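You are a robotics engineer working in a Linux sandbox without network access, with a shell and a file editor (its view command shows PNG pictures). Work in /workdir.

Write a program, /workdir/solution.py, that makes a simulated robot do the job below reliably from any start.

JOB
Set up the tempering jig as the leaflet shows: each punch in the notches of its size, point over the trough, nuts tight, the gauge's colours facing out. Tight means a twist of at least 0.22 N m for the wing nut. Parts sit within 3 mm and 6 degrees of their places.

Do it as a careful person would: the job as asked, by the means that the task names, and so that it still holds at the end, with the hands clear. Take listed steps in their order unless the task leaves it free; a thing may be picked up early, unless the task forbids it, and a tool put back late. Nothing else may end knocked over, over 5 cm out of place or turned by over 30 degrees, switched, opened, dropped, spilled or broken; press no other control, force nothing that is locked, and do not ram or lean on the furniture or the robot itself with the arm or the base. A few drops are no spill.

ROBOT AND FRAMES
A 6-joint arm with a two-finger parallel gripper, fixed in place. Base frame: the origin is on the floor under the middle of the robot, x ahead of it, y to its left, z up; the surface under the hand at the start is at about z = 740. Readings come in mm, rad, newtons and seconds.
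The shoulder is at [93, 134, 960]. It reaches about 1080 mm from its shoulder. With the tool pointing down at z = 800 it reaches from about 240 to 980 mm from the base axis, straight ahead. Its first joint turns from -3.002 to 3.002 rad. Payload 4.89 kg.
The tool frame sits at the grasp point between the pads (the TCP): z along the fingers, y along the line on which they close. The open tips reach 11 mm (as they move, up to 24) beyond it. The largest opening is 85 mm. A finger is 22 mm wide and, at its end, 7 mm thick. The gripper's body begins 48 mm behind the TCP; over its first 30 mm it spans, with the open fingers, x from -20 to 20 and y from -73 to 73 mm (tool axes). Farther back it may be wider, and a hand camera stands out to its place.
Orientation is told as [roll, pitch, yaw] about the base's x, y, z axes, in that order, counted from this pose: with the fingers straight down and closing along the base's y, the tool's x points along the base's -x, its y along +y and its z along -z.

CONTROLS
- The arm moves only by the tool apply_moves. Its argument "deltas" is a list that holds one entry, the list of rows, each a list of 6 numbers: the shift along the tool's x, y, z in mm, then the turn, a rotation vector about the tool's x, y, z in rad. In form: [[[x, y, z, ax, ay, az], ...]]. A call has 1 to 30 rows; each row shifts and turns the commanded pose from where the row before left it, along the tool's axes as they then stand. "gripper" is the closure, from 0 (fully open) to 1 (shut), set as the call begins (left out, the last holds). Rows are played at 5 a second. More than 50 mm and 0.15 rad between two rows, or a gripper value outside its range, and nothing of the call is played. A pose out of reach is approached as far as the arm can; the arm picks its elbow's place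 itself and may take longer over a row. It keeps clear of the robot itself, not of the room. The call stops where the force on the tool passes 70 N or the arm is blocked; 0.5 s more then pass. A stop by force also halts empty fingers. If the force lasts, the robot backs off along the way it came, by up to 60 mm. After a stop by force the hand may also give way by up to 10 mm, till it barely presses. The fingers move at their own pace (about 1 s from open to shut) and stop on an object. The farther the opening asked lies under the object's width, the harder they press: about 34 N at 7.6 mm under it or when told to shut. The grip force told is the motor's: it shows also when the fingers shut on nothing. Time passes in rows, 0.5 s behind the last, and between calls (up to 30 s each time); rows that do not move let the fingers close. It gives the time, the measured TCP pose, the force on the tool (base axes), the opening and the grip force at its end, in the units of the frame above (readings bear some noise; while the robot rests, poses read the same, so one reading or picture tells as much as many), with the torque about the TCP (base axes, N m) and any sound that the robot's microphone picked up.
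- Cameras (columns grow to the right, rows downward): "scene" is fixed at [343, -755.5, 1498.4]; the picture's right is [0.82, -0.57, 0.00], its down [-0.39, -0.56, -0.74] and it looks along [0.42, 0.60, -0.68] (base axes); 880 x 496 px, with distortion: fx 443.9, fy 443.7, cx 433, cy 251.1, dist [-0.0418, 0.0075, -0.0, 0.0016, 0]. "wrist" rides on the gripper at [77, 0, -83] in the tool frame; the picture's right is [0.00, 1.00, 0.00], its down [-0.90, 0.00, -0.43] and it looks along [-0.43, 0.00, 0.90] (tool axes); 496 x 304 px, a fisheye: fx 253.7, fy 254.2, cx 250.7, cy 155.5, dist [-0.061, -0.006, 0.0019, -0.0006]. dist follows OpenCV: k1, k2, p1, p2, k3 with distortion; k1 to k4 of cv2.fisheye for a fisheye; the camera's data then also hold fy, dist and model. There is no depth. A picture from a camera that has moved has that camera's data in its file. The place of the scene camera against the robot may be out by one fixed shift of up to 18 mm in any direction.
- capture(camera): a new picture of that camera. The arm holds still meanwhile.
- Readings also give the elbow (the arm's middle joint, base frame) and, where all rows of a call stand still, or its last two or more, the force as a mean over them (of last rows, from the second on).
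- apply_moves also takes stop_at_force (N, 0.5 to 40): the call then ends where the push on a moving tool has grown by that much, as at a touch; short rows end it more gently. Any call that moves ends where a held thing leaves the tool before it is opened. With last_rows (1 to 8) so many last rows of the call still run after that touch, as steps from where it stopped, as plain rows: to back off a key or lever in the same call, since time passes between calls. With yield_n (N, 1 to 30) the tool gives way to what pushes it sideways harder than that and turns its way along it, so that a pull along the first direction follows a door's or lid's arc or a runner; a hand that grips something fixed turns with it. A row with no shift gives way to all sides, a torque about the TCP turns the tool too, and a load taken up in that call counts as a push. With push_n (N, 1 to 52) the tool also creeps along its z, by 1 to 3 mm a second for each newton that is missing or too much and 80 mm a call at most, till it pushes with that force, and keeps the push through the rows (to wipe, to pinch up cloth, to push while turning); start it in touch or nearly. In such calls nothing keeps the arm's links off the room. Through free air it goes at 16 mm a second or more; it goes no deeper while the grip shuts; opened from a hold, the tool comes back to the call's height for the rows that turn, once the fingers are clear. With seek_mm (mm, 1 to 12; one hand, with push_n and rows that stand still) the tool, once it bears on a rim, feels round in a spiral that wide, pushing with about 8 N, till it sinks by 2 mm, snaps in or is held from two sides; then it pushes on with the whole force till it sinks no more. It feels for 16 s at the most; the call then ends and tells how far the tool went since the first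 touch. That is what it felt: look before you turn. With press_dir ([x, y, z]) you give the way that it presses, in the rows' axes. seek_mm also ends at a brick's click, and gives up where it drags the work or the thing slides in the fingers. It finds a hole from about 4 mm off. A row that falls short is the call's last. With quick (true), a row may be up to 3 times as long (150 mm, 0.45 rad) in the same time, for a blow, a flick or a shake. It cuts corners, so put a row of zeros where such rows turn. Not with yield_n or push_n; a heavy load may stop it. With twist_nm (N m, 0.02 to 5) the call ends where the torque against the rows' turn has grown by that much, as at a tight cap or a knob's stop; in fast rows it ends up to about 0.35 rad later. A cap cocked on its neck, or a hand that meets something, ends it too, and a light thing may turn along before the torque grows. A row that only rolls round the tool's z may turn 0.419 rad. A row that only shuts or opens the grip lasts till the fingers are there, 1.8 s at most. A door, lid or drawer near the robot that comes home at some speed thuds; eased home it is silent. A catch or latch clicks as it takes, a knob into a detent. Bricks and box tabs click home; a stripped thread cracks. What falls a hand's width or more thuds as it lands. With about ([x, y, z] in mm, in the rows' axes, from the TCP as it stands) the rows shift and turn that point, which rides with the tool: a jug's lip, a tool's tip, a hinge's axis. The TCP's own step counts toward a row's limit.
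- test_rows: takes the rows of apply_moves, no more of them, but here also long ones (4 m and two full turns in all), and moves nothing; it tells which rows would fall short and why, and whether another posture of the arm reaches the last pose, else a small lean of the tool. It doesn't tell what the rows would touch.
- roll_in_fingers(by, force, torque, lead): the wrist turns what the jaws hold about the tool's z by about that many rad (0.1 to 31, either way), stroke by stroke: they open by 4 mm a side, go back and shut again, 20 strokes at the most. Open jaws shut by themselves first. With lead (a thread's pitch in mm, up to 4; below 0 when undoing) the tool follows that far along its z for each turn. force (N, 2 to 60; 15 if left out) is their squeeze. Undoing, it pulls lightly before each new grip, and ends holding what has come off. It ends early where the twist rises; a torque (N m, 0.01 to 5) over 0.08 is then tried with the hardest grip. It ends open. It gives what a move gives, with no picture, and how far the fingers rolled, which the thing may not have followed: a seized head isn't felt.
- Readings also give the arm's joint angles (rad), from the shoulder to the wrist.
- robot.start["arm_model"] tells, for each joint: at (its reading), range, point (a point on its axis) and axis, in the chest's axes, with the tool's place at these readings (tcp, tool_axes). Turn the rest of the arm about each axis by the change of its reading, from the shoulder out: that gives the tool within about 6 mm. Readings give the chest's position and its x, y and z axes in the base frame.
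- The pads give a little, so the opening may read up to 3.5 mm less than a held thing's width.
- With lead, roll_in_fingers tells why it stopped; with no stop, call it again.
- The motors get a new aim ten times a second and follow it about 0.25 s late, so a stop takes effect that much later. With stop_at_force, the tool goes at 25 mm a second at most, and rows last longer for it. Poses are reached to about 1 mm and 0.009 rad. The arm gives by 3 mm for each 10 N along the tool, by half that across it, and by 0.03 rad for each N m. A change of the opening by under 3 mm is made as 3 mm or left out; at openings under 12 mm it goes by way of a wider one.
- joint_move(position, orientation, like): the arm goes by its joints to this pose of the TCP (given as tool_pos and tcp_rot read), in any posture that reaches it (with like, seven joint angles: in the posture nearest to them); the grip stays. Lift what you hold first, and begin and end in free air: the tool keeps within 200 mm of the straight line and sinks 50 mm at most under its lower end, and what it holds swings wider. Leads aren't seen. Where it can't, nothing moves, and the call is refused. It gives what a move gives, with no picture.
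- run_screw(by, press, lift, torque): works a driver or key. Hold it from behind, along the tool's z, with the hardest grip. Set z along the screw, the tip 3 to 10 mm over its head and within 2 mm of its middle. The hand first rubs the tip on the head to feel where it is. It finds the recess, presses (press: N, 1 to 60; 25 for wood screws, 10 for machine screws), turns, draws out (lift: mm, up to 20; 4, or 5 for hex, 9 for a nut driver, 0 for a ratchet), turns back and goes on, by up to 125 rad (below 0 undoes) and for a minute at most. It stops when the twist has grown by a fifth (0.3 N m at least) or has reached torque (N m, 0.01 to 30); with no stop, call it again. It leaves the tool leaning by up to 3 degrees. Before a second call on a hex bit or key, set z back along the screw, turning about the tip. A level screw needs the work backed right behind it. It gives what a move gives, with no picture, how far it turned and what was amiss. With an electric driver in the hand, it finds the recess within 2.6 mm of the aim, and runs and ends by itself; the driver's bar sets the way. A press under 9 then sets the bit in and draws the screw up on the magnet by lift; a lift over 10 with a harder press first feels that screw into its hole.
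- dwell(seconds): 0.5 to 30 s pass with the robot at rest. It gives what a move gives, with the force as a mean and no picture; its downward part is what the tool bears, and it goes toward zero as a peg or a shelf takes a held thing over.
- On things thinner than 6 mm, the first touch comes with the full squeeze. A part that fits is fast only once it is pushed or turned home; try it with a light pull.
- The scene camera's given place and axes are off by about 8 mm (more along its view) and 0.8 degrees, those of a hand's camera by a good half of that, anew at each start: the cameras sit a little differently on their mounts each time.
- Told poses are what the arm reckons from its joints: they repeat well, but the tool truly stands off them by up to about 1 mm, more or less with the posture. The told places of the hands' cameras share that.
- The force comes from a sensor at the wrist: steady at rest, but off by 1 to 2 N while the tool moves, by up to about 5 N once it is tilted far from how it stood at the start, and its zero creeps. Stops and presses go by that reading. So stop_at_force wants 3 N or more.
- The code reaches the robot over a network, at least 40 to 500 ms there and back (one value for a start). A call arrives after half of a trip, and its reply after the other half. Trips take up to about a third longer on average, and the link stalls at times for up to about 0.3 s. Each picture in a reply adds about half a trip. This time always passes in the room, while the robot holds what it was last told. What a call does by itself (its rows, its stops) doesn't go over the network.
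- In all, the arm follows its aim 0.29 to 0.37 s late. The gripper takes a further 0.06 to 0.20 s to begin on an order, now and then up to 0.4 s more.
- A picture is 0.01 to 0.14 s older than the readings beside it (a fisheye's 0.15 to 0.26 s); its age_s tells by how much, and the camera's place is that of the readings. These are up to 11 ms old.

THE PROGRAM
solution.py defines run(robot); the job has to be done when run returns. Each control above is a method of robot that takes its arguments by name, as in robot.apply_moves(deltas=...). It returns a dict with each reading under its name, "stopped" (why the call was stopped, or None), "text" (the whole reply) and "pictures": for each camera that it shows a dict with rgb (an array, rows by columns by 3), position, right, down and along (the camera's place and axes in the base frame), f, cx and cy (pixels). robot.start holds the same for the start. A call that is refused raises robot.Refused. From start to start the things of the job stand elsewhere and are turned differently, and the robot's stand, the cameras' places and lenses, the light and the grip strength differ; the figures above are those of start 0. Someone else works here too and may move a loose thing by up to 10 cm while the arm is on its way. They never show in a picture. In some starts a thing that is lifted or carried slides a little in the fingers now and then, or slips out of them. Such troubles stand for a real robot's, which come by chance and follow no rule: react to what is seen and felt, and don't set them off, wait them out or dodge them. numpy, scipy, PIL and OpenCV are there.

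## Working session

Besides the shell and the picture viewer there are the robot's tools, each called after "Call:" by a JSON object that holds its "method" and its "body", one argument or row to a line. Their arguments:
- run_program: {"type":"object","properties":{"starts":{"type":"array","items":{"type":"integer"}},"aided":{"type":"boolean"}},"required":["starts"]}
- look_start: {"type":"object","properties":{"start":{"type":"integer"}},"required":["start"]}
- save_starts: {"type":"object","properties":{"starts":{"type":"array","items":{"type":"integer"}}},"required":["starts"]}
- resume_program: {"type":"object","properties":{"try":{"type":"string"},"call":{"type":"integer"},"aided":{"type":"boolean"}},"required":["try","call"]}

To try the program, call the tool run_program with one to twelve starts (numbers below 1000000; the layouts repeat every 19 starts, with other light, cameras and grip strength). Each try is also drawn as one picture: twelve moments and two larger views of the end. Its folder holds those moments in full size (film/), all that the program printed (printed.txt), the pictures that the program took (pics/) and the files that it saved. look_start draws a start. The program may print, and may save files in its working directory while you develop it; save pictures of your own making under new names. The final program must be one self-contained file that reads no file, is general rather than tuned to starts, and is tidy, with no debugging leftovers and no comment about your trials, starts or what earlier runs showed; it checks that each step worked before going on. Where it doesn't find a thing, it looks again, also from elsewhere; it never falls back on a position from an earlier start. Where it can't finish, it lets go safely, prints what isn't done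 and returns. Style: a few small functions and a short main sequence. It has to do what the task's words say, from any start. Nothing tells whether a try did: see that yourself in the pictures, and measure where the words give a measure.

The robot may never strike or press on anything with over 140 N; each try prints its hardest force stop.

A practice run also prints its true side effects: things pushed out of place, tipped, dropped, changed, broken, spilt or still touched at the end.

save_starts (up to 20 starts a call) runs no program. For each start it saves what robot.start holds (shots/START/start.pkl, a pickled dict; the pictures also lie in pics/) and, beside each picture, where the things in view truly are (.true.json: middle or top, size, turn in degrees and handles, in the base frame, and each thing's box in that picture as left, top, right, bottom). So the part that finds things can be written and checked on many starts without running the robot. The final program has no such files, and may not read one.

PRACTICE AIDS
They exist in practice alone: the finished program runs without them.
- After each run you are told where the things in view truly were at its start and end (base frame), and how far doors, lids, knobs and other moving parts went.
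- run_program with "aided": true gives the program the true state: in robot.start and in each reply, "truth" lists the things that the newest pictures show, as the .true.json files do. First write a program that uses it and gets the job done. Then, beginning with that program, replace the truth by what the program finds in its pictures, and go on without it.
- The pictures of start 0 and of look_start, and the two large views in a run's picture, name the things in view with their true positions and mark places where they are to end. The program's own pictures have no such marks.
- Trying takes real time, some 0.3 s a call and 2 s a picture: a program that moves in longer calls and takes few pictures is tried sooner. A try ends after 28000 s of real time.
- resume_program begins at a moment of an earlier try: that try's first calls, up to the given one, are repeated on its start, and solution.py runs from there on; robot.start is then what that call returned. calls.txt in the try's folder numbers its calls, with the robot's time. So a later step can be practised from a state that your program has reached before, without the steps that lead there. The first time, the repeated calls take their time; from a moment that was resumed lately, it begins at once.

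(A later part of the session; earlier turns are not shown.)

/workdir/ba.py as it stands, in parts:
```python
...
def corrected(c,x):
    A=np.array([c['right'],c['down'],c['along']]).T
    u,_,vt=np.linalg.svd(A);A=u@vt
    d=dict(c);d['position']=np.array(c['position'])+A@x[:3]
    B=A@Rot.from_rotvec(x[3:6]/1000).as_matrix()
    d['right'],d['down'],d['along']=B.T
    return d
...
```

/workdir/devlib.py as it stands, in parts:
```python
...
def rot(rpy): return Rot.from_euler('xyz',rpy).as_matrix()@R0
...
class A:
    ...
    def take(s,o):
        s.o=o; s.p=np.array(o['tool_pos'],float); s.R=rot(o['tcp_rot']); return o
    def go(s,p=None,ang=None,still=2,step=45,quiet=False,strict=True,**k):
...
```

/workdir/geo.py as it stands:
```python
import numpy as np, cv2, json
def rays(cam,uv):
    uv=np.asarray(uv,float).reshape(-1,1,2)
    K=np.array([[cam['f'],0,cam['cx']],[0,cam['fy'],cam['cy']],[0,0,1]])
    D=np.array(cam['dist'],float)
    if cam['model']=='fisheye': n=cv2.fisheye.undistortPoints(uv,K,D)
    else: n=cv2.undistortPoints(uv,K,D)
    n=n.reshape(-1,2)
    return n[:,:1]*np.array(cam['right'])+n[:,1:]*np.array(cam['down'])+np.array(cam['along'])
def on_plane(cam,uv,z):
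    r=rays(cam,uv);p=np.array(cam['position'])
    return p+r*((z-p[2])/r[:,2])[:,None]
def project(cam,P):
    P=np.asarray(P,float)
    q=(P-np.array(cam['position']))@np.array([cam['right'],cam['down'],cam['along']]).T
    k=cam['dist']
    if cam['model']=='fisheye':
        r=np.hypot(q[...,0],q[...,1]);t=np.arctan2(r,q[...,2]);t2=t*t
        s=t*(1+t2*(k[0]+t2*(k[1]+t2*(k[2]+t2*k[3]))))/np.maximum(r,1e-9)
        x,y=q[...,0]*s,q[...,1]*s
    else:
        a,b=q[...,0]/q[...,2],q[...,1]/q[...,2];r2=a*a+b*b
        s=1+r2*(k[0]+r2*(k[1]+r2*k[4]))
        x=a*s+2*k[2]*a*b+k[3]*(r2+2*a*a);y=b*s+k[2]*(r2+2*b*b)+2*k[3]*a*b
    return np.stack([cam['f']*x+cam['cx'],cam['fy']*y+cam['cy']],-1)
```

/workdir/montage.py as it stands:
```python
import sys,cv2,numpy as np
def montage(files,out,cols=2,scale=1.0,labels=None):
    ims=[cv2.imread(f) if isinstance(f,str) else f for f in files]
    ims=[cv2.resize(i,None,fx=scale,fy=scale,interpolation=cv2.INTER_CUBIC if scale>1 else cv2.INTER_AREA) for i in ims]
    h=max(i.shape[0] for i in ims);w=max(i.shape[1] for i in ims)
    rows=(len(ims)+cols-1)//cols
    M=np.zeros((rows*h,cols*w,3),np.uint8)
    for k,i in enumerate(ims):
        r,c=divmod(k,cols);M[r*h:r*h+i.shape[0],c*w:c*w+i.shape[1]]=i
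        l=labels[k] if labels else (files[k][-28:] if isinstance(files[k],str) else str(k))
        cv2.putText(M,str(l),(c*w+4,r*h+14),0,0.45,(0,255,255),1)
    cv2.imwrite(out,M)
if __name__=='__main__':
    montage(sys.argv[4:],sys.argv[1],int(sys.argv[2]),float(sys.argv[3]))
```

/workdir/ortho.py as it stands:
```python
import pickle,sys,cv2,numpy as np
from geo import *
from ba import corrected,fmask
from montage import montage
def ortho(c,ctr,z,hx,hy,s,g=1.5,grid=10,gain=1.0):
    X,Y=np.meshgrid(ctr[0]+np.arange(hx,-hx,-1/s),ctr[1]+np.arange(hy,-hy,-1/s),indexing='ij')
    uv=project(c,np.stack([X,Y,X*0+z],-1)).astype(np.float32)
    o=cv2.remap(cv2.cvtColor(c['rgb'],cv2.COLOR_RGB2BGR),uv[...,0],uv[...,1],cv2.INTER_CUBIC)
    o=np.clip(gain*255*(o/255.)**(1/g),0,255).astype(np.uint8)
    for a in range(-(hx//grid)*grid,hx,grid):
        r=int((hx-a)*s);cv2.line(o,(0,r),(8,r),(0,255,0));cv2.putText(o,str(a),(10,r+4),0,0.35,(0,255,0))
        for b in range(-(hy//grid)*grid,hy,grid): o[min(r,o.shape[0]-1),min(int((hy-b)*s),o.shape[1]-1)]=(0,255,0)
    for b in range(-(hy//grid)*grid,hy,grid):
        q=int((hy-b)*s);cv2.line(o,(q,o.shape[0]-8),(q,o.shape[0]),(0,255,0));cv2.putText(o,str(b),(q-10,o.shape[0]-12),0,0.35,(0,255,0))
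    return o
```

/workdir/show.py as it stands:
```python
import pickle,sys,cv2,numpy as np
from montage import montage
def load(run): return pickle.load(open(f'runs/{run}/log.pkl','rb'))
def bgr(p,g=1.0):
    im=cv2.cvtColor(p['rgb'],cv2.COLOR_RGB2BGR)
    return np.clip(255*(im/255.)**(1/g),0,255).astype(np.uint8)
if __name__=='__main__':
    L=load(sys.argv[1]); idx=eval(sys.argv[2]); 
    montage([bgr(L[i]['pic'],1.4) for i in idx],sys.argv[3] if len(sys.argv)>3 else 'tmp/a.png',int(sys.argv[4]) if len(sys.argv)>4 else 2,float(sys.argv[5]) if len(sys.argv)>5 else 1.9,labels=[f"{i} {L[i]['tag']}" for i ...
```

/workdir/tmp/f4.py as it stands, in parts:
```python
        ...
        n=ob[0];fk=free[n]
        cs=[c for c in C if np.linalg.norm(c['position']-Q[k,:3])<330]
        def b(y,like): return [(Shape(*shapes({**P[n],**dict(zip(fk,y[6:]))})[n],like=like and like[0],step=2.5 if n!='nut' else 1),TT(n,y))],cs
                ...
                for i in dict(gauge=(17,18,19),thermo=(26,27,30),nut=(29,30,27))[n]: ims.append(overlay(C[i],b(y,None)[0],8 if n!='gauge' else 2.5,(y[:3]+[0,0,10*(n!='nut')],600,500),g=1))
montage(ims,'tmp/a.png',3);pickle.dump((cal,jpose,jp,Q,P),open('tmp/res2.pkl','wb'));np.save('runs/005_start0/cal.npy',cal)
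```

```bash
cd /workdir; python3 - <<'E'
from ortho import *
from show import load
from devlib import rot
L=load('006_start0')
ims=[]
for i in (0,2,4,8,10):
    l=L[i];c=l['pic'];R=rot(l['read']['tcp_rot']);p=np.array(l['read']['tool_pos'])
    ax=R[:,1] if i<8 else R[:,0]
    Z,U=np.meshgrid(np.arange(-330,40,.4),np.arange(-110,110,.4) if i>=8 else np.arange(-90,90,.4),indexing='ij')
    uv=project(c,p+Z[...,None]*R[:,2]+U[...,None]*ax).astype(np.float32)
    o=cv2.remap(cv2.cvtColor(c['rgb'],cv2.COLOR_RGB2BGR),uv[...,0],uv[...,1],cv2.INTER_CUBIC);o=np.clip(255*(o/255.)**.55,0,255).astype(np.uint8)
    for z in range(-320,40,20):
        r=int((z+330)/.4);cv2.putText(o,str(z),(0,r+4),0,0.35,(0,255,0))
        for u in range(-80,81,20): cv2.circle(o,(int((u-U[0,0])/.4),r),1,(0,255,0) if u else (0,0,255),-1)
    ims.append(o)
cv2.imwrite('tmp/a.png',np.hstack([ims[0],ims[2],ims[3],ims[4]]))
E
python3 show.py 006_start0 "[1,3,5,7]" tmp/b.png 2 1.7
```

```text
(no output)
```

View /workdir/tmp/a.png

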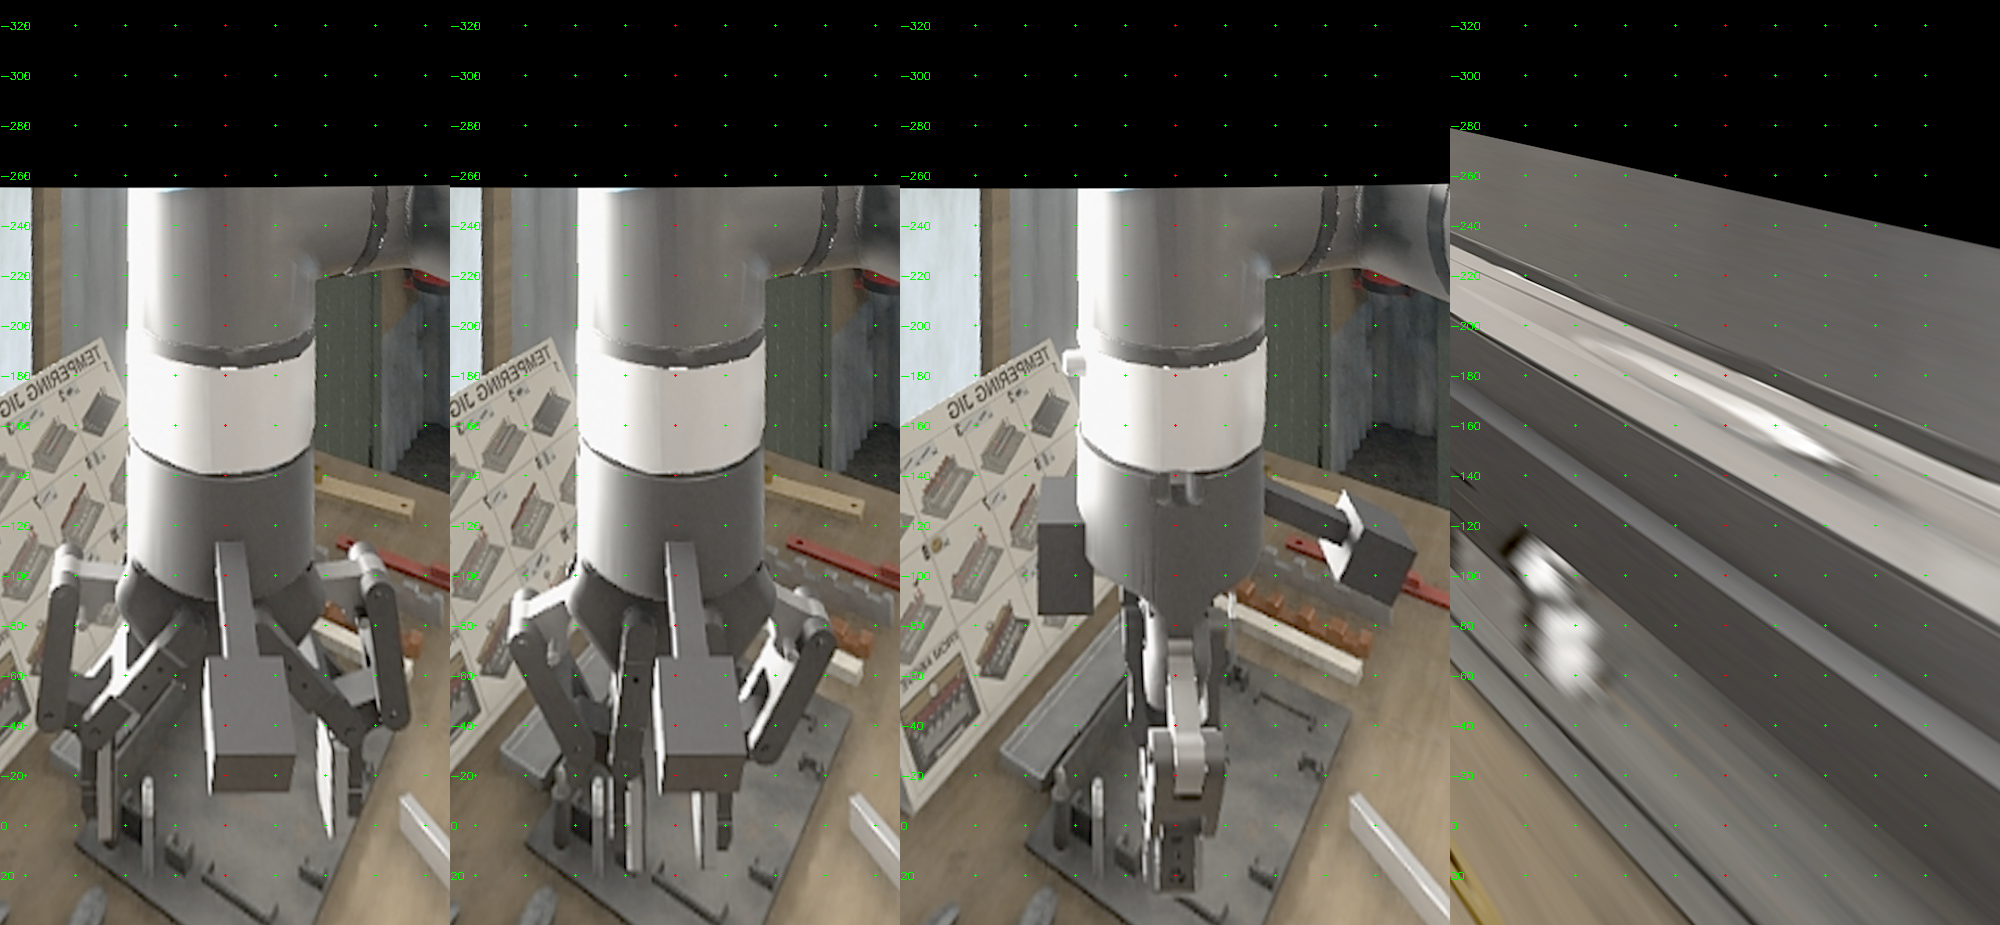

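View /workdir/tmp/b.png

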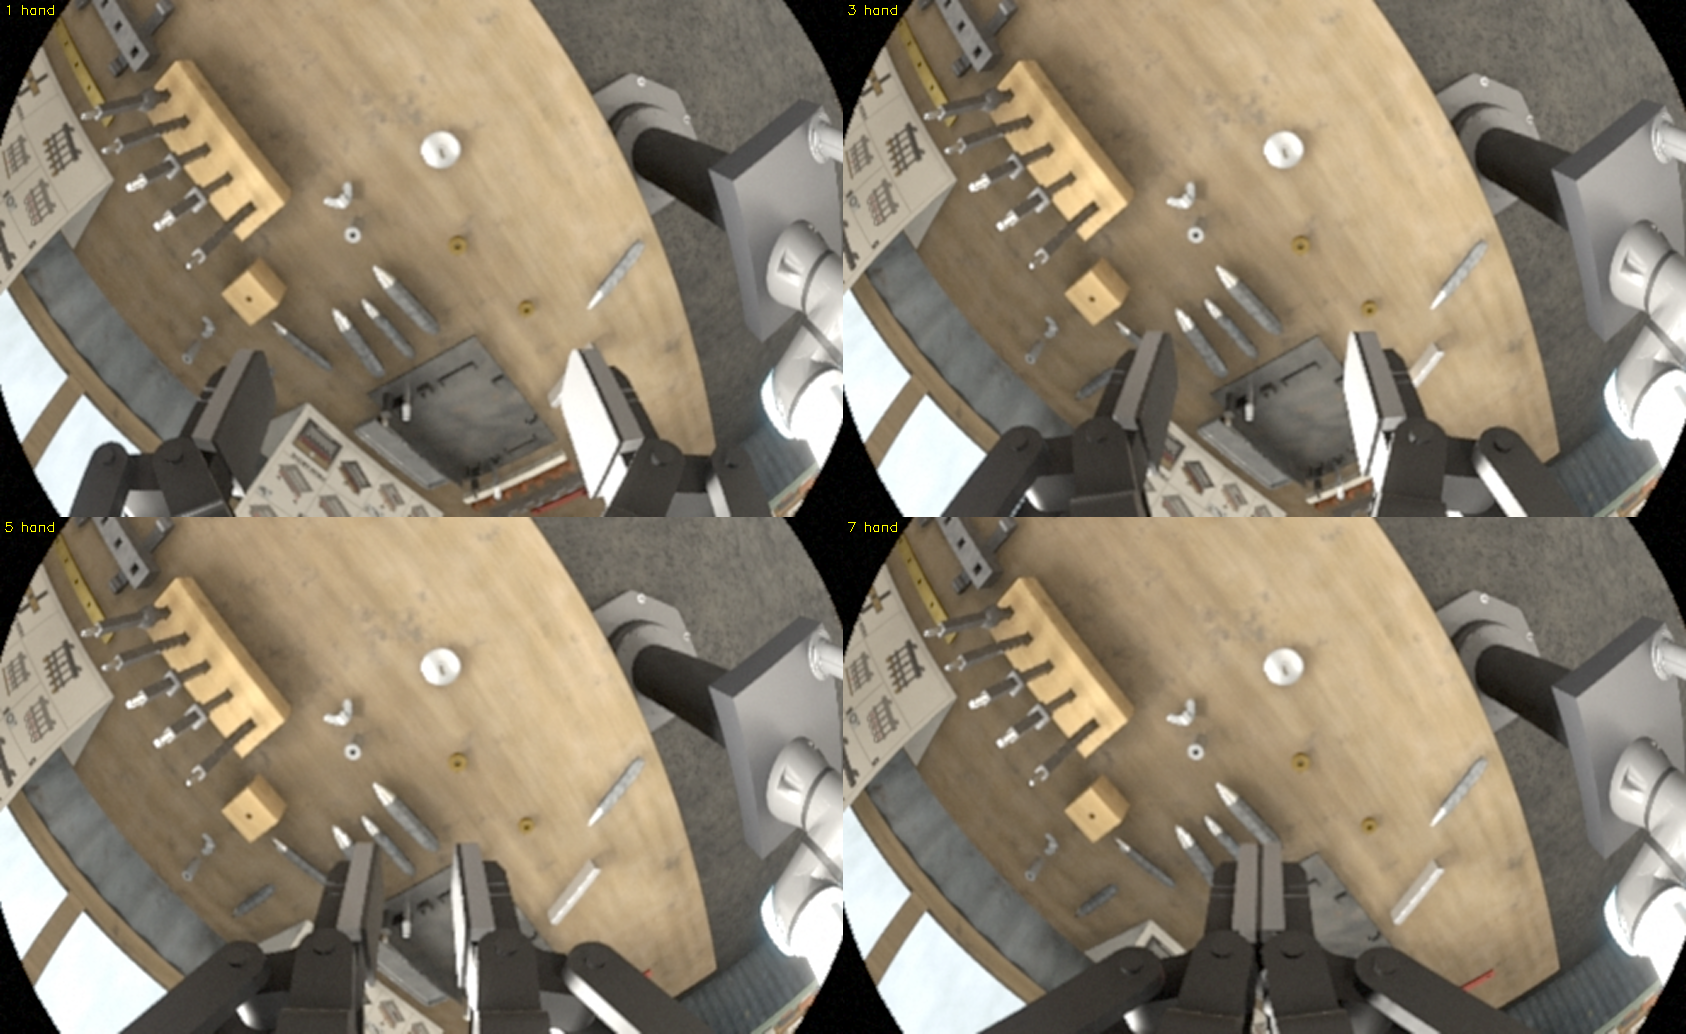

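```bash
cd /workdir; python3 - <<'E'
from ortho import *
from show import load
from devlib import rot
L=load('006_start0');cal=np.load('runs/005_start0/cal.npy')
ims=[]
for i,x in ((5,11),(5,7),(5,19),(1,11)):
    l=L[i];c=corrected(l['pic'],cal);R=rot(l['read']['tcp_rot']);p=np.array(l['read']['tool_pos'])
    s=1/6.
    Z,U=np.meshgrid(np.arange(-60,35,s),np.arange(-75,75,s),indexing='ij')
    uv=project(c,p+Z[...,None]*R[:,2]+U[...,None]*R[:,1]+x*R[:,0]).astype(np.float32)
    o=cv2.remap(cv2.cvtColor(c['rgb'],cv2.COLOR_RGB2BGR),uv[...,0],uv[...,1],cv2.INTER_CUBIC);o=np.clip(255*(o/255.)**.5,0,255).astype(np.uint8)
    for z in range(-60,35,10):
        r=int((z+60)/s);cv2.putText(o,str(z),(0,r+4),0,0.4,(0,255,0))
        for u in range(-70,71,10): cv2.circle(o,(int((u-U[0,0])/s),r),1,(0,255,0) if u else (0,0,255),-1)
    ims.append(o)
montage(ims,'tmp/a.png',2,labels=['w21 x11','w21 x7','w21 x19','w85 x11'])
# rack from the pictures so far
L5=load('005_start0');C=[corrected(l['pic'],cal) for l in L]
print([ (i,l['tag'],l['pic']['position']) for i,l in enumerate(L)][-3:])
montage([ortho(C[i],(780,-620),z,200,260,1.7,grid=20) for i,z in ((14,790),(1,790),(14,930),(1,930))],'tmp/b.png',2)
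E
```

```text
[(12, 'hand', array([ 343. , -755.5, 1498.4])), (13, 'hand', array([ 544.7, -406.4, 1254.4])), (14, 'rack', array([ 587.9, -599.4, 1100. ]))]
```

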